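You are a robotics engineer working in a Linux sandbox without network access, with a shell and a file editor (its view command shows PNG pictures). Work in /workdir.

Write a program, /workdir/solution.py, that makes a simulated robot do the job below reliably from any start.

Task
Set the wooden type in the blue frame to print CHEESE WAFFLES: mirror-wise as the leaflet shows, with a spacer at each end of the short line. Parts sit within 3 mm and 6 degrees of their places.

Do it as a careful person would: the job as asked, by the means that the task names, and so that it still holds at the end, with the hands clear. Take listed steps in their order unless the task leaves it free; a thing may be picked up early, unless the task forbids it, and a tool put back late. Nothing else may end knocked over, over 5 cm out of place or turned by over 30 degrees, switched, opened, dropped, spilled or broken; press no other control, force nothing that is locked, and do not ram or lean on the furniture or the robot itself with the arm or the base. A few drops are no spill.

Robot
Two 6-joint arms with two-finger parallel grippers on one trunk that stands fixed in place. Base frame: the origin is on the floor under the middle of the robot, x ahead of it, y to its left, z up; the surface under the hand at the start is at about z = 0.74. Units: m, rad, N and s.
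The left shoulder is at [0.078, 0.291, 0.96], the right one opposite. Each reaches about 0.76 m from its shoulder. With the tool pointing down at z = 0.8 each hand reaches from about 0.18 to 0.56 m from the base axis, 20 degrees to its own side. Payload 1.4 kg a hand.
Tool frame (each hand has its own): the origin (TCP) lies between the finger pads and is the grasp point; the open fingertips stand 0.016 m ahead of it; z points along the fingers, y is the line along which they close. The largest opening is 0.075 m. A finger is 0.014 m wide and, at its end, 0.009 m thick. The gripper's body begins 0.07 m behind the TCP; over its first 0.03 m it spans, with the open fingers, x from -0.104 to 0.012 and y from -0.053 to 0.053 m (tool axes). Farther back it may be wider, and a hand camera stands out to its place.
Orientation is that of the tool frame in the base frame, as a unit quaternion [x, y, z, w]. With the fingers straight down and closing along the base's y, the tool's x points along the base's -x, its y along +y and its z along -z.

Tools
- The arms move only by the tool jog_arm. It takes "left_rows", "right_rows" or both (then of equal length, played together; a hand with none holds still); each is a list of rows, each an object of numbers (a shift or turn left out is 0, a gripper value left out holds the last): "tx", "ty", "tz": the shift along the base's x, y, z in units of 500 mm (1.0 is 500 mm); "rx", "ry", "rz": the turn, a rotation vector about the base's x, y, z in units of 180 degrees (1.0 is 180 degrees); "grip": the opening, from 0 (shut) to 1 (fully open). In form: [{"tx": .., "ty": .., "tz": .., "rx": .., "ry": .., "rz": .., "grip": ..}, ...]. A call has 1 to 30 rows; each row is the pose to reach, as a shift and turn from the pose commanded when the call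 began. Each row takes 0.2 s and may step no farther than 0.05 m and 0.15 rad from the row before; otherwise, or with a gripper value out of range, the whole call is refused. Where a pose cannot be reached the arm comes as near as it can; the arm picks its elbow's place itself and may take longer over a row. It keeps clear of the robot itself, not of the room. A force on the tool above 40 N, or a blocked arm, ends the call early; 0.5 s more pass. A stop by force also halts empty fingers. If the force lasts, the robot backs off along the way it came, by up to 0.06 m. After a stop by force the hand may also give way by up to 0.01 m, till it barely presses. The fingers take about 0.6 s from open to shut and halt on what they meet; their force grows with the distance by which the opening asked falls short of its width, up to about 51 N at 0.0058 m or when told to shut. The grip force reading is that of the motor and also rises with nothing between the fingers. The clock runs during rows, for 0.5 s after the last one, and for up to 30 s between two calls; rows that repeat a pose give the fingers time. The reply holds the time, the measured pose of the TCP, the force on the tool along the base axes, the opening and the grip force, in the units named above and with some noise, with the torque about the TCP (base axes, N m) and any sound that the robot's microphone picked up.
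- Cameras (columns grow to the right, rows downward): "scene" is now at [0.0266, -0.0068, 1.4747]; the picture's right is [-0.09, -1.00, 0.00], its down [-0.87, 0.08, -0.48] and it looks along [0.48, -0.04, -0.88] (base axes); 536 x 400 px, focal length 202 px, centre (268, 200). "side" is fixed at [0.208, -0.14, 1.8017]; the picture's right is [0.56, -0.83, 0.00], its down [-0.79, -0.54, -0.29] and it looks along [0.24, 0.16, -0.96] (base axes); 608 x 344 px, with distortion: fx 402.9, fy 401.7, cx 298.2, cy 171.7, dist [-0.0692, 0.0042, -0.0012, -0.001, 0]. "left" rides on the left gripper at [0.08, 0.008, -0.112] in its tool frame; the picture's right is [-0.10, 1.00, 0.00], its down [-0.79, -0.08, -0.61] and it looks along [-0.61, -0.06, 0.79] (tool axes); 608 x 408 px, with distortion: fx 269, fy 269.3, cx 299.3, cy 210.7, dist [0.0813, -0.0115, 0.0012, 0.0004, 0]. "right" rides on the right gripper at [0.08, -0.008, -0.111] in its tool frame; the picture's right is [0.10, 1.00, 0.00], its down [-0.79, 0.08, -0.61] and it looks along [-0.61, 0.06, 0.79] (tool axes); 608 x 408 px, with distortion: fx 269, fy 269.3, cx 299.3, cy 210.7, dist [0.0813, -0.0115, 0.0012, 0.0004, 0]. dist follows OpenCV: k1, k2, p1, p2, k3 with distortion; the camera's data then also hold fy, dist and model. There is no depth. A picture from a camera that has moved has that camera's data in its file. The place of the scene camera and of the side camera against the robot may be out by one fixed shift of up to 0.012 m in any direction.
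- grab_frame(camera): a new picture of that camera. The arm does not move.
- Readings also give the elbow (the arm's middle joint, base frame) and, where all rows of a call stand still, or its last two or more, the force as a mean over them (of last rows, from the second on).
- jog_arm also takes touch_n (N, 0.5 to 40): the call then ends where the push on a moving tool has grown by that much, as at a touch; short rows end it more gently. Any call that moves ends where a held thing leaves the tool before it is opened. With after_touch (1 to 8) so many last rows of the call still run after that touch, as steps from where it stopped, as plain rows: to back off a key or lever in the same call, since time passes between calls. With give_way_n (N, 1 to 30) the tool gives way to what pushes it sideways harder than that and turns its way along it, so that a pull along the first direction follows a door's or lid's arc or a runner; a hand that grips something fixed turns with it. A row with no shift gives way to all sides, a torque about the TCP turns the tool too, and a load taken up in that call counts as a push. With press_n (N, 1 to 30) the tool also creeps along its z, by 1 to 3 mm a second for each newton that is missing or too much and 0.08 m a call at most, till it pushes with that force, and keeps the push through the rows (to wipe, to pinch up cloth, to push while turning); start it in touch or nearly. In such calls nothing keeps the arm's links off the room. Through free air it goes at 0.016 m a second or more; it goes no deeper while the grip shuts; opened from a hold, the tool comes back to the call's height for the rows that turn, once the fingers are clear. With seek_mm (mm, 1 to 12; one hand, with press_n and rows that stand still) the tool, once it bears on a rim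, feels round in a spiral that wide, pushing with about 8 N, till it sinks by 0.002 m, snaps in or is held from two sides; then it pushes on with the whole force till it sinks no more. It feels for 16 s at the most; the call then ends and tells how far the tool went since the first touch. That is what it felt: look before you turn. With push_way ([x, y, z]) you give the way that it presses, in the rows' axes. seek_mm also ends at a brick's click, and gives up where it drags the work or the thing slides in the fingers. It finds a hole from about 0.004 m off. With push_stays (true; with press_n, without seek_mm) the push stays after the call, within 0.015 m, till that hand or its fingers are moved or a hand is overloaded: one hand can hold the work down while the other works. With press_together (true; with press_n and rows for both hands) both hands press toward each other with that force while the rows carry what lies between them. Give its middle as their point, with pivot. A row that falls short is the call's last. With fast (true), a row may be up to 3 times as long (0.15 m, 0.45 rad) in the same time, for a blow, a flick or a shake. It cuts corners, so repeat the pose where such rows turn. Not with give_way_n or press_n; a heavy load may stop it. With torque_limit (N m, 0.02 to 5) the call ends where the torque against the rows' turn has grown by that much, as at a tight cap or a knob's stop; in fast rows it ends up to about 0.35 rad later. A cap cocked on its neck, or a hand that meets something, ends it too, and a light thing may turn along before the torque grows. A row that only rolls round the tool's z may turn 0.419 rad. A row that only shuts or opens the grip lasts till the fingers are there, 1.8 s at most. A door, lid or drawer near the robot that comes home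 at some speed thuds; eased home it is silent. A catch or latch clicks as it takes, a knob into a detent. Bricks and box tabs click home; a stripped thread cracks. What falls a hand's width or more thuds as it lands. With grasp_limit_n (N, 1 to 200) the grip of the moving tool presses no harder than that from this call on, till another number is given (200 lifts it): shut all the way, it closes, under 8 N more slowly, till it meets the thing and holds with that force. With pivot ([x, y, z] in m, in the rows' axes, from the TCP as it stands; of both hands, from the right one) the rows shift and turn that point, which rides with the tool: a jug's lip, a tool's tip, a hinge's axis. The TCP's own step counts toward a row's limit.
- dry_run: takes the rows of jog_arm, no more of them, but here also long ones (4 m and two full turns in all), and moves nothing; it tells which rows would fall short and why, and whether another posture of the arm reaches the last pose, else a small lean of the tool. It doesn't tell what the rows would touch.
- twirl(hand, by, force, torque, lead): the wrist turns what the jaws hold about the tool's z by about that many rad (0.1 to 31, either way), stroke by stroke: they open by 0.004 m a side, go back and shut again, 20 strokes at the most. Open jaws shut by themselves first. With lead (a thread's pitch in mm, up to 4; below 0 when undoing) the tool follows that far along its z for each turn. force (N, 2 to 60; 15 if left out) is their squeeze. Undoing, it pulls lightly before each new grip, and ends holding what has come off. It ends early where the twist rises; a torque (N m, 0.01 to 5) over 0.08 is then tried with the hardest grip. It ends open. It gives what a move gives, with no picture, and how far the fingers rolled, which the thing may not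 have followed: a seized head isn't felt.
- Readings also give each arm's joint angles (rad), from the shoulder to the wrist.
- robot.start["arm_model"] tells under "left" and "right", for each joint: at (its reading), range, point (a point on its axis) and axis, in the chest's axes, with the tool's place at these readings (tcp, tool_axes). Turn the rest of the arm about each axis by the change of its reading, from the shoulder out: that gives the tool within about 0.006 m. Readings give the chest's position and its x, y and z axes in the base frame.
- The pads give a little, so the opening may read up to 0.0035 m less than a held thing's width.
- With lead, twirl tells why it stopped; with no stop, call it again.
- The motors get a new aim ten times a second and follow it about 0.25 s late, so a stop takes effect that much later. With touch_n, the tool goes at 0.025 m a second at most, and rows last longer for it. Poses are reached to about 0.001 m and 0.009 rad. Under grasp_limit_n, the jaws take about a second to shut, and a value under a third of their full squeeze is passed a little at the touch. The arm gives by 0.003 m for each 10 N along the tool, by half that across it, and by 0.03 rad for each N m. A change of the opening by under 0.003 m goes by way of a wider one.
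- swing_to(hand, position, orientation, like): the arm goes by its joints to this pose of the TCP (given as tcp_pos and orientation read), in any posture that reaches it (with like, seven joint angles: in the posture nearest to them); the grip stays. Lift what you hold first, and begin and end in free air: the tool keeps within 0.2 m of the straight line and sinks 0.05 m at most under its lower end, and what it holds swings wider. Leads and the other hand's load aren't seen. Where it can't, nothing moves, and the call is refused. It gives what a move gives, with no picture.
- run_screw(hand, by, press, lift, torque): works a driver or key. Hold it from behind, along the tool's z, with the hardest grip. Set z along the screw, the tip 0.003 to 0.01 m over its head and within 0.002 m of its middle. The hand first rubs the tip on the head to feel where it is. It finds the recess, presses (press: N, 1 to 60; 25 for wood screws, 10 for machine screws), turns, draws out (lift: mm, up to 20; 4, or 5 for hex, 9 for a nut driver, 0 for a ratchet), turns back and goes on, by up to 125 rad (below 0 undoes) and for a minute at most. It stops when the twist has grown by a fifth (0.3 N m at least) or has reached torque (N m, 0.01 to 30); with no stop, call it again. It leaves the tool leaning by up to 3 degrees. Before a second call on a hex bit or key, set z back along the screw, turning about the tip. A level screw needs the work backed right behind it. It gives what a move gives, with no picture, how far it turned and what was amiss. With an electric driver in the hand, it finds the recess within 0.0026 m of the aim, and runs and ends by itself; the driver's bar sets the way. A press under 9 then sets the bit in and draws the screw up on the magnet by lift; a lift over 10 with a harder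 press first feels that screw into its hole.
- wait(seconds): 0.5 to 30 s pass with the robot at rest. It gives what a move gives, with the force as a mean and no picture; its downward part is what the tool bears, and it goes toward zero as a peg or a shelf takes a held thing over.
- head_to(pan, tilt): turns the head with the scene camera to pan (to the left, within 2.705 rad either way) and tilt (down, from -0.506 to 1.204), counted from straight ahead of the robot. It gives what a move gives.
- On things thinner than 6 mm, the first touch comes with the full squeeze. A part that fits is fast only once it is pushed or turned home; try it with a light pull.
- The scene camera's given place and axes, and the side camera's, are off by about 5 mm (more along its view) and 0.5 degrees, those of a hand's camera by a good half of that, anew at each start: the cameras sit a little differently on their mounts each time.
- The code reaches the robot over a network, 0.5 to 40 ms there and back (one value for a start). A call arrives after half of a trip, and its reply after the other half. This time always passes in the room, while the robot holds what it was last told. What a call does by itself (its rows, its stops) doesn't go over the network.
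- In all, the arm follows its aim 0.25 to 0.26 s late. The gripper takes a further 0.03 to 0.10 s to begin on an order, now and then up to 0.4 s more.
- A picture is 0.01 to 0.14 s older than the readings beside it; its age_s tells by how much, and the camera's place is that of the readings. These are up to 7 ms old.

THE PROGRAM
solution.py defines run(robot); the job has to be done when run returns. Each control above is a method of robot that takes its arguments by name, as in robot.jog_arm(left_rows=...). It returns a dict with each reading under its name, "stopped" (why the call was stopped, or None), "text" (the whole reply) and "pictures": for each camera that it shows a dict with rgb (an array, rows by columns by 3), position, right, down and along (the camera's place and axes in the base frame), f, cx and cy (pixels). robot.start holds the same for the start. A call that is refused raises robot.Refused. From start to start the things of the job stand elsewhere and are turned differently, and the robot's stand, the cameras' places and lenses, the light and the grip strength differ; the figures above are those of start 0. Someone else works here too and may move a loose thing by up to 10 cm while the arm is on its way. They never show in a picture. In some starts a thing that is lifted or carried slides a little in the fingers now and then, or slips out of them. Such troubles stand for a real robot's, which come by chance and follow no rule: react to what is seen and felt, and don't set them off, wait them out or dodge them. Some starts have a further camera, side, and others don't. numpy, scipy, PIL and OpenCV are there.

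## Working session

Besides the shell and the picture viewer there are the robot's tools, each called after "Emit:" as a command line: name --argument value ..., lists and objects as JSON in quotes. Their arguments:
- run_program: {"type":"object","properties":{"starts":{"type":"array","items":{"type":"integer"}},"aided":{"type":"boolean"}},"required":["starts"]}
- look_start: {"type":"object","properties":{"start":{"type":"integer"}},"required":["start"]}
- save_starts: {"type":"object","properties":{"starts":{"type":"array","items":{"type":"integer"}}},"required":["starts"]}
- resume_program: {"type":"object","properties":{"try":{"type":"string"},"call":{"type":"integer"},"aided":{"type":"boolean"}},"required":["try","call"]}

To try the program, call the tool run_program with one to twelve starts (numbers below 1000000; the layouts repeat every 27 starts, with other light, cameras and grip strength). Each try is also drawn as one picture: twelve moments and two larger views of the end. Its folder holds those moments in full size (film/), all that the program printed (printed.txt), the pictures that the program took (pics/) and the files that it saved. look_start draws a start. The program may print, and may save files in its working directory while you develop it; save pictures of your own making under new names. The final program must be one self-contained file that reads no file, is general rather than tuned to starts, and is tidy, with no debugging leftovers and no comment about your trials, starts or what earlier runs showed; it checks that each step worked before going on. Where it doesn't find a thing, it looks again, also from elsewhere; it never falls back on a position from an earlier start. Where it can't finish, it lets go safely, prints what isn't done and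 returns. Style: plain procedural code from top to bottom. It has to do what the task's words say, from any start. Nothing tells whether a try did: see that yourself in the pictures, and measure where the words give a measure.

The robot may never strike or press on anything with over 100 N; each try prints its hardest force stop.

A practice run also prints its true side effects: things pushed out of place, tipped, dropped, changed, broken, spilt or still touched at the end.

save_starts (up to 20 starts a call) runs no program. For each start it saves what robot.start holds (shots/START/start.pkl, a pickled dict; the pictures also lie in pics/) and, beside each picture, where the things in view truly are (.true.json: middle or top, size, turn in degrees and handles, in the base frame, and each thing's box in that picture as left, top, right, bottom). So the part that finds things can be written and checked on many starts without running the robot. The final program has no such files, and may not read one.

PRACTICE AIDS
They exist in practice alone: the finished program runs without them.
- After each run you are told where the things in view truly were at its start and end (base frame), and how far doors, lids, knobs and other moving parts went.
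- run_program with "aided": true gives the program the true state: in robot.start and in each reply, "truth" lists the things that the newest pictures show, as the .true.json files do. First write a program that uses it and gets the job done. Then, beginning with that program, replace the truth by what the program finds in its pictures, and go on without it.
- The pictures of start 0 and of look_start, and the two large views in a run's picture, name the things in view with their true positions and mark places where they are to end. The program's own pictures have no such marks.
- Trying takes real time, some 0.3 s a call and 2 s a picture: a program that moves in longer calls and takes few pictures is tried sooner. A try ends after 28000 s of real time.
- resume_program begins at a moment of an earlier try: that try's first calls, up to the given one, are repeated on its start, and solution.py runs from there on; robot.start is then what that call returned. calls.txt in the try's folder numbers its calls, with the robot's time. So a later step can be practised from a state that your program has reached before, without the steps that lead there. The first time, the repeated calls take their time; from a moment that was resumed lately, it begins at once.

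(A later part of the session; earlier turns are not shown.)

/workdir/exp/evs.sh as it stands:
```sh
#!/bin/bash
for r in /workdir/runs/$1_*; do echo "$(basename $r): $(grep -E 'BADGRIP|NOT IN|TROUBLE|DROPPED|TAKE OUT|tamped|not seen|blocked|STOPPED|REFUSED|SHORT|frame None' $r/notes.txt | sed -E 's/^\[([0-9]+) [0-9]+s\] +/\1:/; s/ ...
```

Emit:
run_program --starts '[369,396,423,372,367,353,376,356,366,363,394,399]'

```text
start 369: the program ran to its end; ended at 1011 s after 545 calls; force stops 0; side effects: none; picture: runs/026_start369/film.png
truly, at the start (base frame, m): type frame middle [0.338, 0.05, 0.751], turned -90.0 degrees; letter c block middle [0.437, 0.014, 0.752], turned 161.0 degrees; letter h block middle [0.273, -0.349, 0.752], turned -28.0 degrees; letter e block middle [0.504, 0.137, 0.752], turned 60.0 degrees; letter e block middle [0.442, 0.122, 0.752], turned 162.0 degrees; letter s block middle [0.496, -0.083, 0.752], turned -154.0 degrees; letter e block middle [0.343, 0.23, 0.757], turned -23.0 degrees; letter w block middle [0.533, 0.215, 0.752], turned -76.0 degrees; letter a block middle [0.245, 0.099, 0.752], turned -94.0 degrees; letter f block middle [0.238, -0.003, 0.752], turned 178.0 degrees; letter f block middle [0.38, 0.28, 0.757], turned 136.0 degrees; letter l block middle [0.492, -0.146, 0.752], turned -104.0 degrees; letter e block middle [0.308, 0.174, 0.752], turned 70.0 degrees; letter s block middle [0.355, -0.357, 0.752], turned 16.0 degrees; metal spacer middle [0.215, -0.124, 0.75], turned 64.0 degrees; metal spacer middle [0.367, 0.421, 0.75], turned -175.0 degrees
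truly, at the end (base frame, m): type frame middle [0.338, 0.05, 0.751], turned -90.0 degrees; letter c block middle [0.365, -0.006, 0.764], turned -90.0 degrees; letter h block middle [0.365, 0.016, 0.764], turned 90.0 degrees; letter e block middle [0.365, 0.06, 0.764], turned -90.0 degrees; letter e block middle [0.365, 0.104, 0.764], turned -90.0 degrees; letter s block middle [0.311, 0.115, 0.764], turned -90.0 degrees; letter e block middle [0.365, 0.038, 0.764], turned -90.0 degrees; letter w block middle [0.311, -0.017, 0.764], turned -90.0 degrees; letter a block middle [0.311, 0.005, 0.764], turned -90.0 degrees; letter f block middle [0.311, 0.049, 0.764], turned -90.0 degrees; letter f block middle [0.311, 0.027, 0.764], turned -90.0 degrees; letter l block middle [0.311, 0.071, 0.764], turned -90.0 degrees; letter e block middle [0.311, 0.093, 0.764], turned -90.0 degrees; letter s block middle [0.365, 0.082, 0.764], turned 90.0 degrees; metal spacer middle [0.365, 0.121, 0.762], turned 90.0 degrees; metal spacer middle [0.365, -0.023, 0.762], turned 90.0 degrees
Both lines are set.

start 396: the program ran to its end; ended at 1389 s after 739 calls; force stops 0; side effects: none; picture: runs/026_start396/film.png
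truly, at the start (base frame, m): type frame middle [0.338, 0.05, 0.751], turned -90.0 degrees; letter c block middle [0.437, 0.014, 0.752], turned 161.0 degrees; letter h block middle [0.273, -0.349, 0.752], turned -28.0 degrees; letter e block middle [0.504, 0.137, 0.752], turned 60.0 degrees; letter e block middle [0.442, 0.123, 0.752], turned 162.0 degrees; letter s block middle [0.496, -0.083, 0.752], turned -154.0 degrees; letter e block middle [0.343, 0.23, 0.757], turned -23.0 degrees; letter w block middle [0.533, 0.216, 0.752], turned -76.0 degrees; letter a block middle [0.245, 0.099, 0.752], turned -94.0 degrees; letter f block middle [0.238, -0.002, 0.752], turned 178.0 degrees; letter f block middle [0.38, 0.28, 0.757], turned 136.0 degrees; letter l block middle [0.492, -0.146, 0.752], turned -104.0 degrees; letter e block middle [0.308, 0.174, 0.752], turned 70.0 degrees; letter s block middle [0.355, -0.357, 0.752], turned 16.0 degrees; metal spacer middle [0.215, -0.124, 0.75], turned 64.0 degrees; metal spacer middle [0.367, 0.422, 0.75], turned -175.0 degrees
truly, at the end (base frame, m): type frame middle [0.338, 0.05, 0.751], turned -90.0 degrees; letter c block middle [0.365, -0.006, 0.764], turned -90.0 degrees; letter h block middle [0.365, 0.016, 0.764], turned 90.0 degrees; letter e block middle [0.365, 0.06, 0.764], turned -90.0 degrees; letter e block middle [0.365, 0.104, 0.764], turned -90.0 degrees; letter s block middle [0.311, 0.115, 0.764], turned -90.0 degrees; letter e block middle [0.365, 0.038, 0.764], turned -90.0 degrees; letter w block middle [0.311, -0.017, 0.764], turned -90.0 degrees; letter a block middle [0.311, 0.005, 0.764], turned -90.0 degrees; letter f block middle [0.311, 0.049, 0.764], turned -90.0 degrees; letter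 f block middle [0.311, 0.027, 0.764], turned -90.0 degrees; letter l block middle [0.311, 0.071, 0.764], turned -90.0 degrees; letter e block middle [0.311, 0.093, 0.764], turned -90.0 degrees; letter s block middle [0.365, 0.082, 0.764], turned 90.0 degrees; metal spacer middle [0.365, 0.121, 0.762], turned -90.0 degrees; metal spacer middle [0.365, -0.023, 0.762], turned 90.0 degrees
Both lines are set.

start 423: the program ran to its end; ended at 1129 s after 639 calls; force stops 0; side effects: none; picture: runs/026_start423/film.png
truly, at the start (base frame, m): type frame middle [0.338, 0.05, 0.751], turned -90.0 degrees; letter c block middle [0.437, 0.014, 0.752], turned 161.0 degrees; letter h block middle [0.273, -0.349, 0.752], turned -28.0 degrees; letter e block middle [0.504, 0.137, 0.752], turned 60.0 degrees; letter e block middle [0.442, 0.122, 0.752], turned 162.0 degrees; letter s block middle [0.496, -0.083, 0.752], turned -154.0 degrees; letter e block middle [0.343, 0.23, 0.757], turned -23.0 degrees; letter w block middle [0.533, 0.215, 0.752], turned -76.0 degrees; letter a block middle [0.245, 0.099, 0.752], turned -94.0 degrees; letter f block middle [0.238, -0.003, 0.752], turned 178.0 degrees; letter f block middle [0.38, 0.28, 0.757], turned 136.0 degrees; letter l block middle [0.492, -0.146, 0.752], turned -104.0 degrees; letter e block middle [0.308, 0.174, 0.752], turned 70.0 degrees; letter s block middle [0.355, -0.357, 0.752], turned 16.0 degrees; metal spacer middle [0.215, -0.124, 0.75], turned 64.0 degrees; metal spacer middle [0.367, 0.421, 0.75], turned -175.0 degrees
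truly, at the end (base frame, m): type frame middle [0.338, 0.05, 0.751], turned -90.0 degrees; letter c block middle [0.365, -0.006, 0.764], turned -90.0 degrees; letter h block middle [0.365, 0.016, 0.764], turned 90.0 degrees; letter e block middle [0.365, 0.038, 0.764], turned -90.0 degrees; letter e block middle [0.365, 0.06, 0.764], turned -90.0 degrees; letter s block middle [0.311, 0.115, 0.764], turned -90.0 degrees; letter e block middle [0.311, 0.093, 0.764], turned -90.0 degrees; letter w block middle [0.311, -0.017, 0.764], turned -90.0 degrees; letter a block middle [0.311, 0.005, 0.764], turned -90.0 degrees; letter f block middle [0.311, 0.049, 0.764], turned -90.0 degrees; letter f block middle [0.311, 0.027, 0.764], turned -90.0 degrees; letter l block middle [0.311, 0.071, 0.764], turned -90.0 degrees; letter e block middle [0.365, 0.104, 0.764], turned -90.0 degrees; letter s block middle [0.365, 0.082, 0.764], turned 90.0 degrees; metal spacer middle [0.365, 0.121, 0.762], turned 91.0 degrees; metal spacer middle [0.365, -0.023, 0.762], turned 90.0 degrees
Both lines are set.

start 372: the program ran to its end; ended at 868 s after 483 calls; force stops 0; side effects: none; picture: runs/026_start372/film.png
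truly, at the start (base frame, m): type frame middle [0.399, -0.106, 0.751], turned -91.0 degrees; letter c block middle [0.494, 0.005, 0.752], turned 0.0 degrees; letter h block middle [0.574, -0.327, 0.752], turned 157.0 degrees; letter e block middle [0.524, -0.147, 0.752], turned -10.0 degrees; letter e block middle [0.276, -0.088, 0.752], turned -147.0 degrees; letter s block middle [0.523, -0.34, 0.752], turned 177.0 degrees; letter e block middle [0.302, 0.015, 0.752], turned -120.0 degrees; letter w block middle [0.297, 0.295, 0.752], turned -119.0 degrees; letter a block middle [0.33, 0.1, 0.757], turned -1.0 degrees; letter f block middle [0.31, -0.491, 0.752], turned 21.0 degrees; letter f block middle [0.286, 0.242, 0.752], turned -52.0 degrees; letter l block middle [0.442, -0.481, 0.752], turned 73.0 degrees; letter e block middle [0.561, 0.066, 0.752], turned 81.0 degrees; letter s block middle [0.54, -0.217, 0.752], turned 149.0 degrees; metal spacer middle [0.29, -0.132, 0.75], turned -64.0 degrees; metal spacer middle [0.487, 0.284, 0.75], turned -135.0 degrees
truly, at the end (base frame, m): type frame middle [0.399, -0.106, 0.751], turned -91.0 degrees; letter c block middle [0.425, -0.163, 0.764], turned -91.0 degrees; letter h block middle [0.425, -0.141, 0.764], turned -91.0 degrees; letter e block middle [0.427, -0.053, 0.764], turned -91.0 degrees; letter e block middle [0.426, -0.097, 0.764], turned -91.0 degrees; letter s block middle [0.373, -0.041, 0.764], turned -91.0 degrees; letter e block middle [0.426, -0.119, 0.764], turned -91.0 degrees; letter w block middle [0.371, -0.173, 0.764], turned -91.0 degrees; letter a block middle [0.371, -0.151, 0.764], turned -91.0 degrees; letter f block middle [0.372, -0.107, 0.764], turned -91.0 degrees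; letter f block middle [0.372, -0.129, 0.764], turned -91.0 degrees; letter l block middle [0.372, -0.085, 0.764], turned -91.0 degrees; letter e block middle [0.372, -0.063, 0.764], turned -91.0 degrees; letter s block middle [0.426, -0.075, 0.764], turned -91.0 degrees; metal spacer middle [0.425, -0.179, 0.762], turned 89.0 degrees; metal spacer middle [0.426, -0.036, 0.762], turned 90.0 degrees
Both lines are set.

start 367: the program ran to its end; ended at 1114 s after 602 calls; force stops 0; side effects: none; picture: runs/026_start367/film.png
truly, at the start (base frame, m): type frame middle [0.322, -0.088, 0.751], turned 30.0 degrees; letter c block middle [0.288, -0.224, 0.752], turned 93.0 degrees; letter h block middle [0.367, -0.285, 0.757], turned -7.0 degrees; letter e block middle [0.311, 0.139, 0.757], turned -130.0 degrees; letter e block middle [0.223, -0.405, 0.752], turned -44.0 degrees; letter s block middle [0.492, -0.214, 0.752], turned 172.0 degrees; letter e block middle [0.331, 0.303, 0.752], turned -45.0 degrees; letter w block middle [0.533, 0.204, 0.752], turned -115.0 degrees; letter a block middle [0.464, -0.042, 0.752], turned 95.0 degrees; letter f block middle [0.413, -0.475, 0.752], turned 154.0 degrees; letter f block middle [0.509, 0.067, 0.752], turned 176.0 degrees; letter l block middle [0.298, -0.496, 0.752], turned -98.0 degrees; letter e block middle [0.486, -0.138, 0.752], turned 14.0 degrees; letter s block middle [0.321, -0.384, 0.757], turned 112.0 degrees; metal spacer middle [0.224, -0.309, 0.75], turned -73.0 degrees; metal spacer middle [0.508, 0.138, 0.75], turned 125.0 degrees
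truly, at the end (base frame, m): type frame middle [0.322, -0.088, 0.751], turned 30.0 degrees; letter c block middle [0.287, -0.14, 0.764], turned -150.0 degrees; letter h block middle [0.306, -0.129, 0.764], turned 30.0 degrees; letter e block middle [0.344, -0.106, 0.764], turned -150.0 degrees; letter e block middle [0.345, -0.043, 0.764], turned -150.0 degrees; letter s block middle [0.365, -0.032, 0.764], turned -150.0 degrees; letter e block middle [0.325, -0.117, 0.764], turned -150.0 degrees; letter w block middle [0.25, -0.099, 0.764], turned -150.0 degrees; letter a block middle [0.269, -0.087, 0.764], turned -150.0 degrees; letter f block middle [0.288, -0.076, 0.764], turned -150.0 degrees; letter f block middle [0.307, -0.065, 0.764], turned -150.0 degrees; letter l block middle [0.326, -0.054, 0.764], turned -150.0 degrees; letter e block middle [0.382, -0.084, 0.764], turned -150.0 degrees; letter s block middle [0.363, -0.095, 0.764], turned -150.0 degrees; metal spacer middle [0.396, -0.075, 0.762], turned 30.0 degrees; metal spacer middle [0.273, -0.148, 0.762], turned -150.0 degrees
Both lines are set.

start 353: the program ran to its end; ended at 1197 s after 636 calls; force stops 0; side effects: none; picture: runs/026_start353/film.png
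truly, at the start (base frame, m): type frame middle [0.329, -0.045, 0.751], turned -92.0 degrees; letter c block middle [0.317, -0.439, 0.752], turned -30.0 degrees; letter h block middle [0.441, -0.046, 0.752], turned -69.0 degrees; letter e block middle [0.279, 0.361, 0.752], turned -118.0 degrees; letter e block middle [0.427, -0.313, 0.757], turned 128.0 degrees; letter s block middle [0.226, -0.19, 0.752], turned -37.0 degrees; letter e block middle [0.491, 0.228, 0.752], turned 173.0 degrees; letter w block middle [0.319, 0.169, 0.757], turned -35.0 degrees; letter a block middle [0.484, 0.056, 0.752], turned -154.0 degrees; letter f block middle [0.254, -0.459, 0.752], turned -21.0 degrees; letter f block middle [0.221, -0.039, 0.752], turned 123.0 degrees; letter l block middle [0.434, -0.135, 0.752], turned -127.0 degrees; letter e block middle [0.49, 0.142, 0.752], turned 29.0 degrees; letter s block middle [0.219, -0.257, 0.752], turned -43.0 degrees; metal spacer middle [0.244, -0.137, 0.75], turned 15.0 degrees; metal spacer middle [0.339, 0.332, 0.75], turned -89.0 degrees
truly, at the end (base frame, m): type frame middle [0.329, -0.045, 0.751], turned -92.0 degrees; letter c block middle [0.355, -0.102, 0.764], turned -92.0 degrees; letter h block middle [0.355, -0.08, 0.764], turned 88.0 degrees; letter e block middle [0.304, -0.001, 0.764], turned -92.0 degrees; letter e block middle [0.356, -0.058, 0.764], turned -92.0 degrees; letter s block middle [0.304, 0.021, 0.764], turned -91.0 degrees; letter e block middle [0.358, 0.008, 0.764], turned -92.0 degrees; letter w block middle [0.3, -0.111, 0.764], turned -92.0 degrees; letter a block middle [0.301, -0.089, 0.764], turned -92.0 degrees; letter f block middle [0.302, -0.067, 0.764], turned -92.0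 degrees; letter f block middle [0.302, -0.045, 0.764], turned -92.0 degrees; letter l block middle [0.303, -0.023, 0.764], turned -92.0 degrees; letter e block middle [0.356, -0.036, 0.764], turned -92.0 degrees; letter s block middle [0.358, -0.014, 0.764], turned -92.0 degrees; metal spacer middle [0.359, 0.025, 0.762], turned 89.0 degrees; metal spacer middle [0.354, -0.118, 0.762], turned -92.0 degrees
Both lines are set.

start 376: the program ran to its end; ended at 1088 s after 585 calls; force stops 0; side effects: none; picture: runs/026_start376/film.png
truly, at the start (base frame, m): type frame middle [0.338, -0.15, 0.751], turned -90.0 degrees; letter c block middle [0.59, -0.366, 0.752], turned -114.0 degrees; letter h block middle [0.219, -0.227, 0.752], turned 169.0 degrees; letter e block middle [0.519, 0.15, 0.752], turned -179.0 degrees; letter e block middle [0.36, -0.383, 0.757], turned -145.0 degrees; letter s block middle [0.274, -0.273, 0.752], turned -75.0 degrees; letter e block middle [0.524, 0.094, 0.752], turned 113.0 degrees; letter w block middle [0.305, 0.259, 0.752], turned 46.0 degrees; letter a block middle [0.454, -0.091, 0.752], turned -31.0 degrees; letter f block middle [0.577, -0.418, 0.752], turned 166.0 degrees; letter f block middle [0.444, -0.234, 0.752], turned -135.0 degrees; letter l block middle [0.22, -0.082, 0.752], turned -155.0 degrees; letter e block middle [0.238, -0.033, 0.752], turned -74.0 degrees; letter s block middle [0.496, -0.261, 0.752], turned -79.0 degrees; metal spacer middle [0.228, -0.273, 0.75], turned -39.0 degrees; metal spacer middle [0.52, 0.044, 0.75], turned 142.0 degrees
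truly, at the end (base frame, m): type frame middle [0.338, -0.15, 0.751], turned -90.0 degrees; letter c block middle [0.365, -0.206, 0.764], turned -90.0 degrees; letter h block middle [0.365, -0.184, 0.764], turned -90.0 degrees; letter e block middle [0.365, -0.14, 0.764], turned -90.0 degrees; letter e block middle [0.365, -0.162, 0.764], turned -90.0 degrees; letter s block middle [0.311, -0.085, 0.764], turned 90.0 degrees; letter e block middle [0.365, -0.096, 0.764], turned -90.0 degrees; letter w block middle [0.311, -0.217, 0.764], turned -90.0 degrees; letter a block middle [0.311, -0.195, 0.764], turned -90.0 degrees; letter f block middle [0.311, -0.151, 0.764], turned -90.0 degrees; letter f block middle [0.311, -0.173, 0.764], turned -90.0 degrees; letter l block middle [0.311, -0.129, 0.764], turned -90.0 degrees; letter e block middle [0.311, -0.107, 0.764], turned -90.0 degrees; letter s block middle [0.365, -0.118, 0.764], turned 90.0 degrees; metal spacer middle [0.365, -0.079, 0.762], turned -90.0 degrees; metal spacer middle [0.365, -0.223, 0.762], turned -90.0 degrees
Both lines are set.

start 356: the program ran to its end; ended at 943 s after 522 calls; force stops 0; side effects: none; picture: runs/026_start356/film.png
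truly, at the start (base frame, m): type frame middle [0.317, 0.001, 0.751], turned -55.0 degrees; letter c block middle [0.497, -0.07, 0.752], turned 66.0 degrees; letter h block middle [0.505, -0.156, 0.752], turned 1.0 degrees; letter e block middle [0.494, 0.088, 0.752], turned -8.0 degrees; letter e block middle [0.217, -0.256, 0.752], turned -97.0 degrees; letter s block middle [0.314, -0.261, 0.757], turned -168.0 degrees; letter e block middle [0.469, 0.029, 0.752], turned -174.0 degrees; letter w block middle [0.212, 0.205, 0.752], turned 10.0 degrees; letter a block middle [0.477, 0.216, 0.752], turned 85.0 degrees; letter f block middle [0.401, -0.262, 0.757], turned -142.0 degrees; letter f block middle [0.356, 0.389, 0.752], turned -66.0 degrees; letter l block middle [0.353, -0.175, 0.757], turned -68.0 degrees; letter e block middle [0.248, 0.364, 0.752], turned 157.0 degrees; letter s block middle [0.523, -0.289, 0.752], turned -152.0 degrees; metal spacer middle [0.279, -0.19, 0.755], turned 35.0 degrees; metal spacer middle [0.512, 0.361, 0.75], turned 129.0 degrees
truly, at the end (base frame, m): type frame middle [0.317, 0.001, 0.751], turned -55.0 degrees; letter c block middle [0.371, -0.03, 0.764], turned -56.0 degrees; letter h block middle [0.359, -0.012, 0.764], turned -56.0 degrees; letter e block middle [0.346, 0.006, 0.764], turned -56.0 degrees; letter e block middle [0.271, 0.021, 0.764], turned -55.0 degrees; letter s block middle [0.321, 0.043, 0.764], turned -56.0 degrees; letter e block middle [0.334, 0.025, 0.764], turned -56.0 degrees; letter w block middle [0.333, -0.069, 0.764], turned -55.0 degrees; letter a block middle [0.321, -0.051, 0.764], turned -55.0 degrees; letter f block middle [0.296, -0.015, 0.764], turned -55.0 degrees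; letter f block middle [0.308, -0.033, 0.764], turned -55.0 degrees; letter l block middle [0.283, 0.003, 0.764], turned -55.0 degrees; letter e block middle [0.309, 0.061, 0.764], turned -56.0 degrees; letter s block middle [0.258, 0.039, 0.764], turned -55.0 degrees; metal spacer middle [0.298, 0.075, 0.762], turned 124.0 degrees; metal spacer middle [0.381, -0.043, 0.762], turned 125.0 degrees
Both lines are set.

start 366: the program ran to its end; ended at 1187 s after 642 calls; force stops 0; side effects: none; picture: runs/026_start366/film.png
truly, at the start (base frame, m): type frame middle [0.511, -0.112, 0.751], turned -93.0 degrees; letter c block middle [0.48, -0.244, 0.752], turned 20.0 degrees; letter h block middle [0.586, -0.255, 0.752], turned -39.0 degrees; letter e block middle [0.451, 0.137, 0.757], turned -177.0 degrees; letter e block middle [0.461, -0.317, 0.757], turned 32.0 degrees; letter s block middle [0.662, -0.081, 0.752], turned -45.0 degrees; letter e block middle [0.669, -0.16, 0.752], turned 169.0 degrees; letter w block middle [0.491, 0.083, 0.757], turned -66.0 degrees; letter a block middle [0.436, 0.053, 0.757], turned 4.0 degrees; letter f block middle [0.609, -0.158, 0.752], turned -93.0 degrees; letter f block middle [0.376, -0.044, 0.752], turned -154.0 degrees; letter l block middle [0.45, -0.39, 0.757], turned 114.0 degrees; letter e block middle [0.45, 0.228, 0.752], turned 61.0 degrees; letter s block middle [0.709, -0.484, 0.752], turned 176.0 degrees; metal spacer middle [0.403, -0.243, 0.75], turned -107.0 degrees; metal spacer middle [0.55, 0.24, 0.75], turned -83.0 degrees
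truly, at the end (base frame, m): type frame middle [0.51, -0.112, 0.751], turned -93.0 degrees; letter c block middle [0.535, -0.169, 0.764], turned -93.0 degrees; letter h block middle [0.536, -0.147, 0.764], turned 87.0 degrees; letter e block middle [0.538, -0.103, 0.764], turned -93.0 degrees; letter e block middle [0.537, -0.125, 0.764], turned -93.0 degrees; letter s block middle [0.487, -0.046, 0.764], turned -93.0 degrees; letter e block middle [0.486, -0.068, 0.764], turned -93.0 degrees; letter w block middle [0.48, -0.178, 0.764], turned -93.0 degrees; letter a block middle [0.481, -0.156, 0.764], turned -93.0 degrees; letter f block middle [0.484, -0.112, 0.764], turned -93.0 degrees; letter f block middle [0.483, -0.134, 0.764], turned -93.0 degrees; letter l block middle [0.485, -0.09, 0.764], turned -93.0 degrees; letter e block middle [0.54, -0.059, 0.764], turned -93.0 degrees; letter s block middle [0.539, -0.081, 0.764], turned -93.0 degrees; metal spacer middle [0.534, -0.186, 0.762], turned -93.0 degrees; metal spacer middle [0.541, -0.042, 0.762], turned 85.0 degrees
Both lines are set.

start 363: the program ran to its end; ended at 1128 s after 595 calls; force stops 0; side effects: none; picture: runs/026_start363/film.png
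truly, at the start (base frame, m): type frame middle [0.505, 0.029, 0.751], turned -102.0 degrees; letter c block middle [0.666, -0.355, 0.752], turned -58.0 degrees; letter h block middle [0.503, -0.2, 0.757], turned -158.0 degrees; letter e block middle [0.369, 0.236, 0.752], turned -26.0 degrees; letter e block middle [0.618, -0.005, 0.752], turned 164.0 degrees; letter s block middle [0.533, -0.279, 0.757], turned 164.0 degrees; letter e block middle [0.438, 0.234, 0.757], turned -69.0 degrees; letter w block middle [0.383, -0.001, 0.752], turned 99.0 degrees; letter a block middle [0.647, 0.063, 0.752], turned -143.0 degrees; letter f block middle [0.634, -0.213, 0.752], turned -149.0 degrees; letter f block middle [0.382, 0.097, 0.752], turned 5.0 degrees; letter l block middle [0.5, -0.404, 0.752], turned -74.0 degrees; letter e block middle [0.618, -0.069, 0.752], turned 127.0 degrees; letter s block middle [0.526, -0.113, 0.752], turned 89.0 degrees; metal spacer middle [0.445, -0.213, 0.755], turned -127.0 degrees; metal spacer middle [0.562, 0.223, 0.755], turned 22.0 degrees
truly, at the end (base frame, m): type frame middle [0.505, 0.029, 0.751], turned -102.0 degrees; letter c block middle [0.52, -0.031, 0.764], turned -102.0 degrees; letter h block middle [0.525, -0.01, 0.764], turned -102.0 degrees; letter e block middle [0.534, 0.033, 0.764], turned -102.0 degrees; letter e block middle [0.543, 0.076, 0.764], turned -101.0 degrees; letter s block middle [0.538, 0.055, 0.764], turned 79.0 degrees; letter e block middle [0.529, 0.012, 0.764], turned -102.0 degrees; letter w block middle [0.465, -0.031, 0.764], turned -102.0 degrees; letter a block middle [0.47, -0.01, 0.764], turned -102.0 degrees; letter f block middle [0.478, 0.033, 0.764], turned -102.0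 degrees; letter f block middle [0.474, 0.012, 0.764], turned -102.0 degrees; letter l block middle [0.483, 0.055, 0.764], turned -102.0 degrees; letter e block middle [0.487, 0.077, 0.764], turned -102.0 degrees; letter s block middle [0.492, 0.099, 0.764], turned 78.0 degrees; metal spacer middle [0.516, -0.047, 0.762], turned -102.0 degrees; metal spacer middle [0.546, 0.093, 0.762], turned -102.0 degrees
Both lines are set.

start 394: the program ran to its end; ended at 949 s after 515 calls; force stops 0; side effects: none; picture: runs/026_start394/film.png
truly, at the start (base frame, m): type frame middle [0.322, -0.088, 0.751], turned 30.0 degrees; letter c block middle [0.288, -0.224, 0.752], turned 93.0 degrees; letter h block middle [0.367, -0.284, 0.757], turned -7.0 degrees; letter e block middle [0.311, 0.139, 0.757], turned -130.0 degrees; letter e block middle [0.223, -0.405, 0.752], turned -44.0 degrees; letter s block middle [0.492, -0.214, 0.752], turned 172.0 degrees; letter e block middle [0.331, 0.303, 0.752], turned -45.0 degrees; letter w block middle [0.533, 0.204, 0.752], turned -115.0 degrees; letter a block middle [0.464, -0.042, 0.752], turned 95.0 degrees; letter f block middle [0.413, -0.474, 0.752], turned 154.0 degrees; letter f block middle [0.509, 0.067, 0.752], turned 176.0 degrees; letter l block middle [0.298, -0.496, 0.752], turned -98.0 degrees; letter e block middle [0.487, -0.137, 0.752], turned 14.0 degrees; letter s block middle [0.321, -0.384, 0.757], turned 112.0 degrees; metal spacer middle [0.224, -0.309, 0.75], turned -73.0 degrees; metal spacer middle [0.508, 0.138, 0.75], turned 125.0 degrees
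truly, at the end (base frame, m): type frame middle [0.322, -0.088, 0.751], turned 30.0 degrees; letter c block middle [0.287, -0.139, 0.764], turned -150.0 degrees; letter h block middle [0.306, -0.128, 0.764], turned 30.0 degrees; letter e block middle [0.325, -0.117, 0.764], turned -150.0 degrees; letter e block middle [0.345, -0.043, 0.764], turned -150.0 degrees; letter s block middle [0.365, -0.032, 0.764], turned -150.0 degrees; letter e block middle [0.344, -0.106, 0.764], turned -150.0 degrees; letter w block middle [0.251, -0.099, 0.764], turned -150.0 degrees; letter a block middle [0.269, -0.087, 0.764], turned -150.0 degrees; letter f block middle [0.288, -0.076, 0.764], turned -150.0 degrees; letter f block middle [0.307, -0.065, 0.764], turned -150.0 degrees; letter l block middle [0.326, -0.054, 0.764], turned -150.0 degrees; letter e block middle [0.382, -0.084, 0.764], turned -150.0 degrees; letter s block middle [0.363, -0.095, 0.764], turned -150.0 degrees; metal spacer middle [0.397, -0.076, 0.762], turned 30.0 degrees; metal spacer middle [0.273, -0.147, 0.762], turned 30.0 degrees
Both lines are set.

start 399: the program ran to its end; ended at 886 s after 496 calls; force stops 0; side effects: none; picture: runs/026_start399/film.png
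truly, at the start (base frame, m): type frame middle [0.399, -0.106, 0.751], turned -91.0 degrees; letter c block middle [0.494, 0.005, 0.752], turned 0.0 degrees; letter h block middle [0.574, -0.327, 0.752], turned 157.0 degrees; letter e block middle [0.524, -0.147, 0.752], turned -10.0 degrees; letter e block middle [0.276, -0.088, 0.752], turned -147.0 degrees; letter s block middle [0.523, -0.34, 0.752], turned 177.0 degrees; letter e block middle [0.302, 0.015, 0.752], turned -120.0 degrees; letter w block middle [0.297, 0.295, 0.752], turned -119.0 degrees; letter a block middle [0.33, 0.1, 0.757], turned -1.0 degrees; letter f block middle [0.31, -0.491, 0.752], turned 21.0 degrees; letter f block middle [0.286, 0.242, 0.752], turned -52.0 degrees; letter l block middle [0.442, -0.481, 0.752], turned 73.0 degrees; letter e block middle [0.561, 0.066, 0.752], turned 81.0 degrees; letter s block middle [0.54, -0.217, 0.752], turned 149.0 degrees; metal spacer middle [0.29, -0.132, 0.75], turned -64.0 degrees; metal spacer middle [0.487, 0.284, 0.75], turned -135.0 degrees
truly, at the end (base frame, m): type frame middle [0.399, -0.106, 0.751], turned -91.0 degrees; letter c block middle [0.425, -0.163, 0.764], turned -91.0 degrees; letter h block middle [0.425, -0.141, 0.764], turned -91.0 degrees; letter e block middle [0.427, -0.053, 0.764], turned -91.0 degrees; letter e block middle [0.426, -0.097, 0.764], turned -91.0 degrees; letter s block middle [0.373, -0.041, 0.764], turned -91.0 degrees; letter e block middle [0.425, -0.119, 0.764], turned -91.0 degrees; letter w block middle [0.371, -0.173, 0.764], turned -91.0 degrees; letter a block middle [0.371, -0.151, 0.764], turned -91.0 degrees; letter f block middle [0.372, -0.107, 0.764], turned -91.0 degrees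; letter f block middle [0.372, -0.129, 0.764], turned -91.0 degrees; letter l block middle [0.372, -0.085, 0.764], turned -91.0 degrees; letter e block middle [0.373, -0.063, 0.764], turned -91.0 degrees; letter s block middle [0.426, -0.075, 0.764], turned -91.0 degrees; metal spacer middle [0.425, -0.179, 0.762], turned 89.0 degrees; metal spacer middle [0.427, -0.036, 0.762], turned 89.0 degrees
Both lines are set.
```

```bash
cd /workdir; cp -r src src_026; ls runs/026_start367 runs/026_start367/film; exp/evs.sh 026; cd exp; python3 z30.py 026 | tail -12; python3 z22.py 026 | tail
```

```text
runs/026_start367:
calls.txt
film
film.png
log.pkl
notes.txt
pics
printed.txt
solution.py

runs/026_start367/film:
00_0s.png
01_37s.png
02_83s.png
03_131s.png
04_195s.png
05_276s.png
06_344s.png
07_473s.png
08_663s.png
09_822s.png
10_961s.png
11_1114s.png
026_start353: 74:not seen _ ;86:SHORT row 1 ;90:blocked ;90:BADGRIP;307:not seen _ ;319:not seen _ ;460:SHORT row 12 ;570:SHORT row 5 ;574:blocked ;574:BADGRIP;610:NOT IN;619:NOT IN;
026_start356: 310:NOT IN;433:SHORT row 2 ;436:REFUSED swing_to it found no way there; nothing moved;437:blocked ;437:BADGRIP;451:SHORT row 2 ;455:blocked ;455:BADGRIP;
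026_start363: 188:NOT IN;
026_start366: 328:NOT IN;336:NOT IN;344:NOT IN;350:TROUBLE;356:not seen _ ;
026_start367: 76:not seen _ ;322:NOT IN;331:NOT IN;340:NOT IN;346:TROUBLE;507:not seen L ;
026_start369: 248:not seen _ ;256:SHORT row 10 ;273:blocked ;309:NOT IN;348:not seen A ;
026_start372: 
026_start376: 149:not seen H ;321:not seen _ ;
026_start394: 378:NOT IN;
026_start396: 252:not seen _ ;269:blocked ;281:blocked ;292:BADGRIP;300:SHORT row 11 ;311:SHORT row 10 ;316:SHORT row 1 ;322:SHORT row 14 ;326:TROUBLE;330:SHORT row 10 ;336:SHORT row 15 ;343:not seen _ ;350:SHORT row 6 ;358:SHORT row 1 ;362:not seen _ ;378:SHORT row 2 ;382:blocked ;382:BADGRIP;383:SHORT row 3 ;389:SHORT row 11 ;393:TROUBLE;397:SHORT row 10 ;408:SHORT row 4 ;409:SHORT row 2 ;412:blocked ;414:SHORT row 1 ;418:blocke
026_start399: 137:not seen H ;
026_start423: 152:BADGRIP;184:not seen E ;279:blocked ;292:blocked ;300:blocked ;310:blocked ;311:BADGRIP;318:SHORT row 10 ;334:blocked ;504:not seen L ;
   026_start363 577 S left True -24.0 [-1.8 -1.7 -1.7] [-3.7  0.2 -4.1] [ 4.3 -0.   1. ] []
   026_start356 102 C right True -16.0 [-0.  -1.8 -0.3] [-2.1 -2.8 -3.9] [ 4.4 -0.1  1.3] []
   026_start394 125 C right True 9.0 [ 3.2 -0.1  2. ] [-4.7 -0.6 -3.2] [-1.5 -0.1 -6.9] []
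   026_start376 487 L right False 17.0 [ 1.8  0.1 -2.7] [ 2.7  0.4 -3. ] [] []
   026_start366 177 E left False 0.0 [-1.1  0.4  0.2] [-4.2  1.7 -2.7] [] []
   026_start372 311 W right True -16.0 [-0.4 -0.4 -1.3] [-1.4 -1.6 -2.6] [-2.7 -0.5 -3.3] []
   026_start353 381 W left True -8.0 [-2.7  1.  -0.3] [-2.6  0.6 -2.4] [ 0.1 -0.3 -0.2] []
   026_start367 382 W left False 0.0 [-1.7  0.3 -1.7] [-2.3  0.5 -2.2] [] []
   026_start394 400 F left False -11.0 [-0.5  1.8 -1.8] [-0.9  2.  -2.1] [] []
   026_start394 475 E right True 0.0 [-0.8  0.8 -1.2] [-0.   0.5 -2.1] [ 0.1  0.3 -1.6] []
   026_start363 293 E left False -39.0 [-0.4 -0.5 -0. ] [-1.2 -0.1 -2. ] [] []
   026_start366 230 S right True -24.0 [ 0.1 -0.2 -1.4] [-3.1  0.7 -2. ] [-1.7  0.3 -0.3] []
toward -8 9 fail 0 over [-2.8 -2.1 -1.3]
toward 0 22 fail 0 over [-2.6 -1.6 -0.8]
026_start353 610 S 6 last away 0 over -1.0 low 13.6 [[2.9, -7.0, 1.1], [1.5, -7.0, -4.5], [3.1, 0.1, -6.3], [2.9, 1.8, 1.2], [2.3, 0.2, 0.7]]
026_start356 310 W 0  toward -8 over -2.4 low 12.0 [[-4.4, -3.6, 6.1], [-3.3, -3.1, -6.6], [-3.7, -1.3, -6.8], [-5.6, 1.5, -10.7], [-5.1, 0.4, -11.5], [2.8, 0.1, -9.5], [2.4, 0.1, -9.3]]
026_start363 188 E 3  away 17 over -0.6 low 13.7 [[-8.3, -7.3, 7.5], [-7.7, -5.1, -6.8], [-6.9, -1.3, -7.5], [-6.9, 0.2, -8.6], [-6.7, -1.0, -9.6], [2.2, -9.5, 0.2], [2.3, -8.2, -1.3]]
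026_start366 328 _ 7 last away -24 over 0.4 low 8.1 [[-1.3, -3.5, 4.3], [-4.0, -5.0, -5.9], [-4.7, 2.4, -5.6], [-5.0, 5.8, -6.0]]
026_start367 322 _ 7 last away 10 over 2.7 low 12.6 [[-1.4, -1.7, -4.5], [-2.9, -2.1, -8.2], [-3.3, -0.0, -8.6], [-2.2, 1.0, -3.4], [-3.7, 0.4, -3.9]]
026_start369 309 _ 7 last toward -16 over -2.8 low 9.7 [[5.6, -1.8, 6.2], [2.7, -1.5, -7.0], [3.0, 5.2, -5.9]]
026_start394 378 F 2  away 9 over -0.4 low 12.9 [[-7.1, -5.1, 7.1], [-4.6, -2.3, -9.0], [-4.2, -0.6, -8.9], [-4.2, 1.7, -11.7], [-4.6, 0.7, -11.9], [1.6, -0.5, -7.7], [-3.8, 1.0, -7.2]]
026_start396 717 _ 7 last toward -16 over -1.4 low 11.8 [[9.1, -7.1, 8.5], [10.3, -8.8, 5.3]]
```

View /workdir/runs/026_start367/film.png

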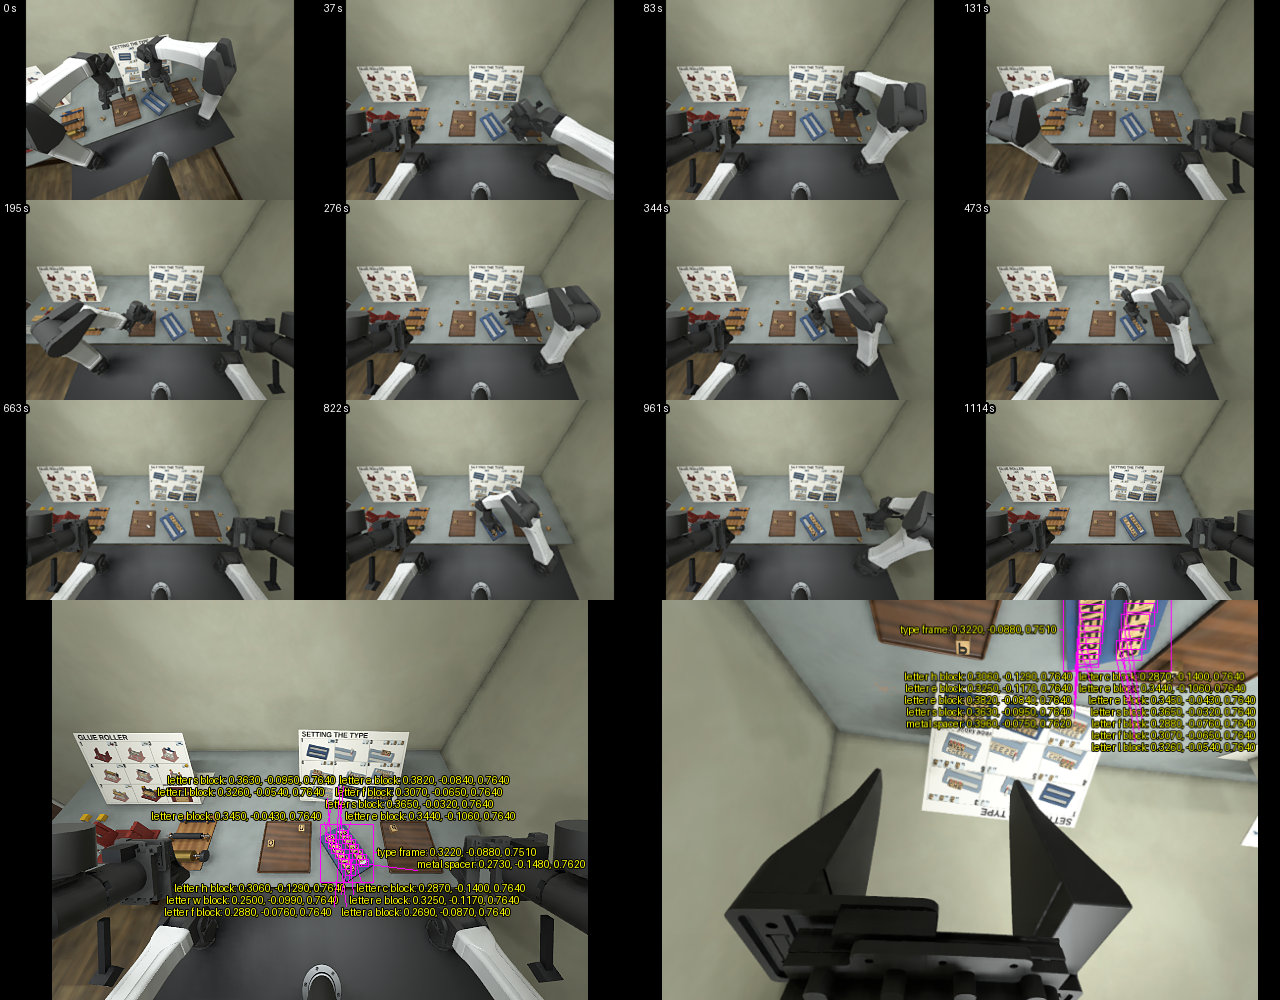

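```bash
cd /workdir; f(){ awk -F'[][ ]' -v a=$2 -v b=$3 '$2>=a && $2<=b' runs/$1/notes.txt | grep -v settle | cut -c1-170; echo; }; f 026_start366 310 375; f 026_start367 300 375; f 026_start369 290 322; f 026_start396 700 730
```

```text
[311 574s]   pinpoint 0.86 [ -2.   7.  -2. 120.]
[313 577s]   pinpoint 0.85 [   3.   -1.   -2. -160.]
[319 586s]   gripped 27.0 [ 1.1  0.6  1.9  4.8 -4.1  0.4]
[323 591s]   held 0.89 [ -0.8  -0.2   2.5 -12.3 179.6 -43.4]
[323 591s]   frame [-0.5 -0.7 -0.3 -3.2  6.   2. ]
[324 595s]    edge -1.3 -3.5 4.3
[325 598s]    edge -4.0 -5.0 -5.9
[326 600s]    edge -4.7 2.4 -5.6
[327 604s]    edge -5.0 5.8 -6.0
[328 606s]    edge -7.9 -2.9 25.4
[328 606s]   NOT IN
[331 609s]   held 0.92 [  0.7  -0.3   4.  -38.  126.9 -65.8]
[331 609s]   frame [ 0.8  0.3 -0.6 -3.2  6.7 -0.3]
[332 614s]    edge -2.0 -4.8 4.2
[333 616s]    edge -4.8 -5.9 -5.8
[334 618s]    edge -5.5 2.4 -4.7
[335 622s]    edge -5.3 5.6 -6.3
[336 625s]    edge -8.6 -3.7 27.5
[336 625s]   NOT IN
[339 628s]   held 0.91 [  0.8  -0.1   4.2 -27.8 152.9 -66.8]
[339 628s]   frame [-0.   0.3 -0.3 -2.6  7.   0. ]
[340 632s]    edge -2.2 -1.2 2.4
[341 634s]    edge -4.5 -2.1 -6.7
[342 636s]    edge -4.8 1.9 -5.8
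[343 640s]    edge -5.8 6.5 -6.8
[344 643s]    edge -8.0 -3.7 24.9
[344 643s]   NOT IN
[347 650s]   put [ 3.6 -0.8  4.1 -5.2 -3.5  4.8] [ 0.4551 -0.2636  0.74  ]
[350 655s] TROUBLE
[352 659s]   in place _ 0.9 -0.3 0.2
[352 659s]   in place C 0.96 0.4 -0.2
[352 659s]   in place H 0.95 0.2 0.0
[352 659s]   in place E 0.96 0.0 0.0
[352 659s]   in place E 0.96 0.0 0.2
[352 659s]   in place S 0.96 0.2 0.0
[352 659s]   in place E 0.94 0.0 0.4
[352 659s] PROOF [ 0.2 -0.2  0.   0.   0.2  0.   0.4]
[352 659s] PLAN _ right True 4.4676 [-24.   0.] 0.6426 [ 0.4515 -0.2627]
[354 666s]   pinpoint 0.72 [  1.   5.  -2. -40.]
[356 668s]   pinpoint 0.32 [   8.  -10.   -2. -320.]
[356 668s] not seen _ [ 0.4515 -0.2627  0.74  ]
[362 682s] map _0.89 P0.90
[362 682s] PLAN _ right True 4.4676 [-24.   0.] 0.6426 [ 0.5029 -0.2933]
[364 690s]   pinpoint 0.92 [ 1.  0. -2. 80.]
[366 693s]   pinpoint 0.91 [ 1.  1. -2. -0.]
[371 701s]   gripped 27.1 [-0.9  1.1 -1.7  3.6  0.8  3.8]
[375 706s]   held 0.82 [ -4.3   0.1  -2.5  -9.4  28.9 -15.2]
[375 706s]   frame [-2.9 -2.8 -0.3 -2.9  6.9  2.7]

[300 563s]   pinpoint 0.91 [ -0.  -0.  -2. -40.]
[302 566s]   pinpoint 0.91 [-1.  1. -2. 40.]
[312 579s]   gripped 26.9 [  5.   -2.9  -2.8 -16.4 -21.5   2.6]
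[316 585s]   held 0.74 [   1.4    0.4   -3.2    9.1 -112.1   19.1]
[316 585s]   frame [ 1.3 -0.9 -0.5  5.9  1.9 -2.3]
[317 589s]    edge -1.4 -1.7 -4.5
[318 592s]    edge -2.9 -2.1 -8.2
[319 594s]    edge -3.3 -0.0 -8.6
[320 598s]    edge -2.2 1.0 -3.4
[321 599s]    edge -3.7 0.4 -3.9
[322 602s]    edge -5.8 3.4 17.8
[322 602s]   NOT IN
[325 605s]   held 0.72 [   4.     0.6    4.1   14.1 -199.5   16.9]
[325 605s]   frame [-0.8  0.9 -0.8  0.6  2.5  3.3]
[326 609s]    edge -1.6 -5.7 -7.9
[327 611s]    edge -2.0 -4.5 -9.0
[328 613s]    edge -2.8 -0.2 -8.6
[329 617s]    edge -2.9 1.4 -2.1
[330 618s]    edge -3.4 0.4 -2.3
[331 621s]    edge -4.3 0.0 15.0
[331 621s]   NOT IN
[334 624s]   held 0.77 [  1.2   0.4  -3.6  10.1 -84.1  11.1]
[334 624s]   frame [ 0.8  0.1 -1.2  7.7  1.2 -3.7]
[335 628s]    edge -2.3 -0.2 -1.4
[336 630s]    edge -2.1 -2.7 -8.9
[337 632s]    edge -3.2 -1.4 -8.4
[338 636s]    edge -2.0 0.6 -2.8
[339 638s]    edge -3.5 -0.0 -3.3
[340 640s]    edge -4.5 1.6 18.5
[340 640s]   NOT IN
[343 647s]   put [-0.5  2.6 -0.8  0.3 10.3  3.2] [0.312  0.0923 0.745 ]
[346 651s] TROUBLE
[348 653s]   in place _ 0.9 -0.5 0.4
[348 653s]   in place C 0.96 -0.4 0.2
[348 653s]   in place H 0.93 -0.6 0.2
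[348 653s]   in place E 0.96 -0.6 -0.2
[348 653s]   in place E 0.95 -0.6 0.0
[348 653s]   in place S 0.97 -0.2 -0.2
[348 653s]   in place E 0.95 -0.4 -0.4
[348 653s] PROOF [ 0.4  0.2  0.2 -0.2  0.  -0.2 -0.4]
[348 653s] PLAN _ left True 1.3879 [-24.   0.] 0.6426 [0.3128 0.0897]
[351 666s]   pinpoint 0.8 [-5.  2. -2. -0.]
[353 668s]   pinpoint 0.88 [ 1.  0. -2. 40.]
[358 676s]   gripped 27.0 [ 0.8 -0.8 -0.3 -1.2  0.1  1.1]
[362 682s]   held 0.9 [-2.2  0.1 -1.9  5.3 27.2 44.8]
[362 682s]   frame [-0.1 -0.9  0.1 -7.4  0.7  0.2]
[363 686s]    edge 2.4 0.4 5.8
[364 689s]    edge 1.5 -1.2 -6.9
[365 691s]    edge 0.8 1.1 -7.7
[366 695s]    edge 1.5 1.3 -8.1
[367 696s]    edge 1.0 -1.9 -7.5
[368 699s]    edge 1.4 -2.8 1.6
[369 700s]    edge 0.5 -0.2 -8.9
[373 705s]   in place _ 0.9 0.6 -0.2
[373 705s] PLAN W left False 3.6589 [0. 0.] 0.0 [0.5269 0.2086]
[375 712s]   pinpoint 0.93 [  1.  -1.  -7. -18.]

[292 532s] PLAN _ left True 0.552 [-16.   0.] 0.552 [ 0.3047 -0.1486]
[294 534s]   pinpoint 0.89 [ -0.   4.  -2. 240.]
[296 537s]   pinpoint 0.83 [   1.    0.   -2. -160.]
[301 546s]   gripped 26.8 [ 1.1 -0.7  0.3  2.6 -5.7 -1.7]
[305 552s]   held 0.71 [  0.3   0.1   0.8   7.   53.1 -29.5]
[305 552s]   frame [-0.  -0.2 -1.4 -2.3  1.9  0.1]
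[306 556s]    edge 5.6 -1.8 6.2
[307 558s]    edge 2.7 -1.5 -7.0
[308 560s]    edge 3.0 5.2 -5.9
[309 565s]    edge 1.6 1.6 20.6
[309 565s]   NOT IN
[312 568s]   held 0.75 [  1.5   0.2   0.    9.5  -4.6 -18.5]
[312 568s]   frame [ 0.5  0.6 -0.3 -1.  -0.4 -5.1]
[313 572s]    edge 4.8 -4.9 5.3
[314 574s]    edge 3.7 -4.2 -7.1
[315 576s]    edge 4.3 -2.0 -7.0
[316 580s]    edge 3.2 -0.6 -10.1
[317 582s]    edge 3.0 -1.0 -10.3
[318 584s]    edge 4.7 -0.5 -9.0
[319 586s]    edge 4.1 -1.1 -9.2

[705 1320s]   gripped 26.6 [ 0.1  1.6 -1.8  6.1 -1.1  2. ]
[709 1326s]   held 0.76 [-0.2 -0.4  2.2  1.6 23.4 -7.2]
[709 1326s]   frame None
[715 1340s]    edge 9.1 -7.1 8.5
[716 1342s]    edge 10.3 -8.8 5.3
[717 1347s]    edge 7.3 -7.8 18.0
[717 1347s]   NOT IN
[720 1350s]   held 0.83 [ -0.2   0.1   2.6   4.7 -61.   -2.9]
[720 1350s]   frame None
[726 1364s]    edge 8.4 -0.8 7.8
[727 1366s]    edge 4.9 -3.6 -8.3
[728 1368s]    edge 5.0 -2.4 -8.8
[729 1372s]    edge 4.1 -0.6 -10.9
[730 1374s]    edge 4.3 -1.8 -11.4
```

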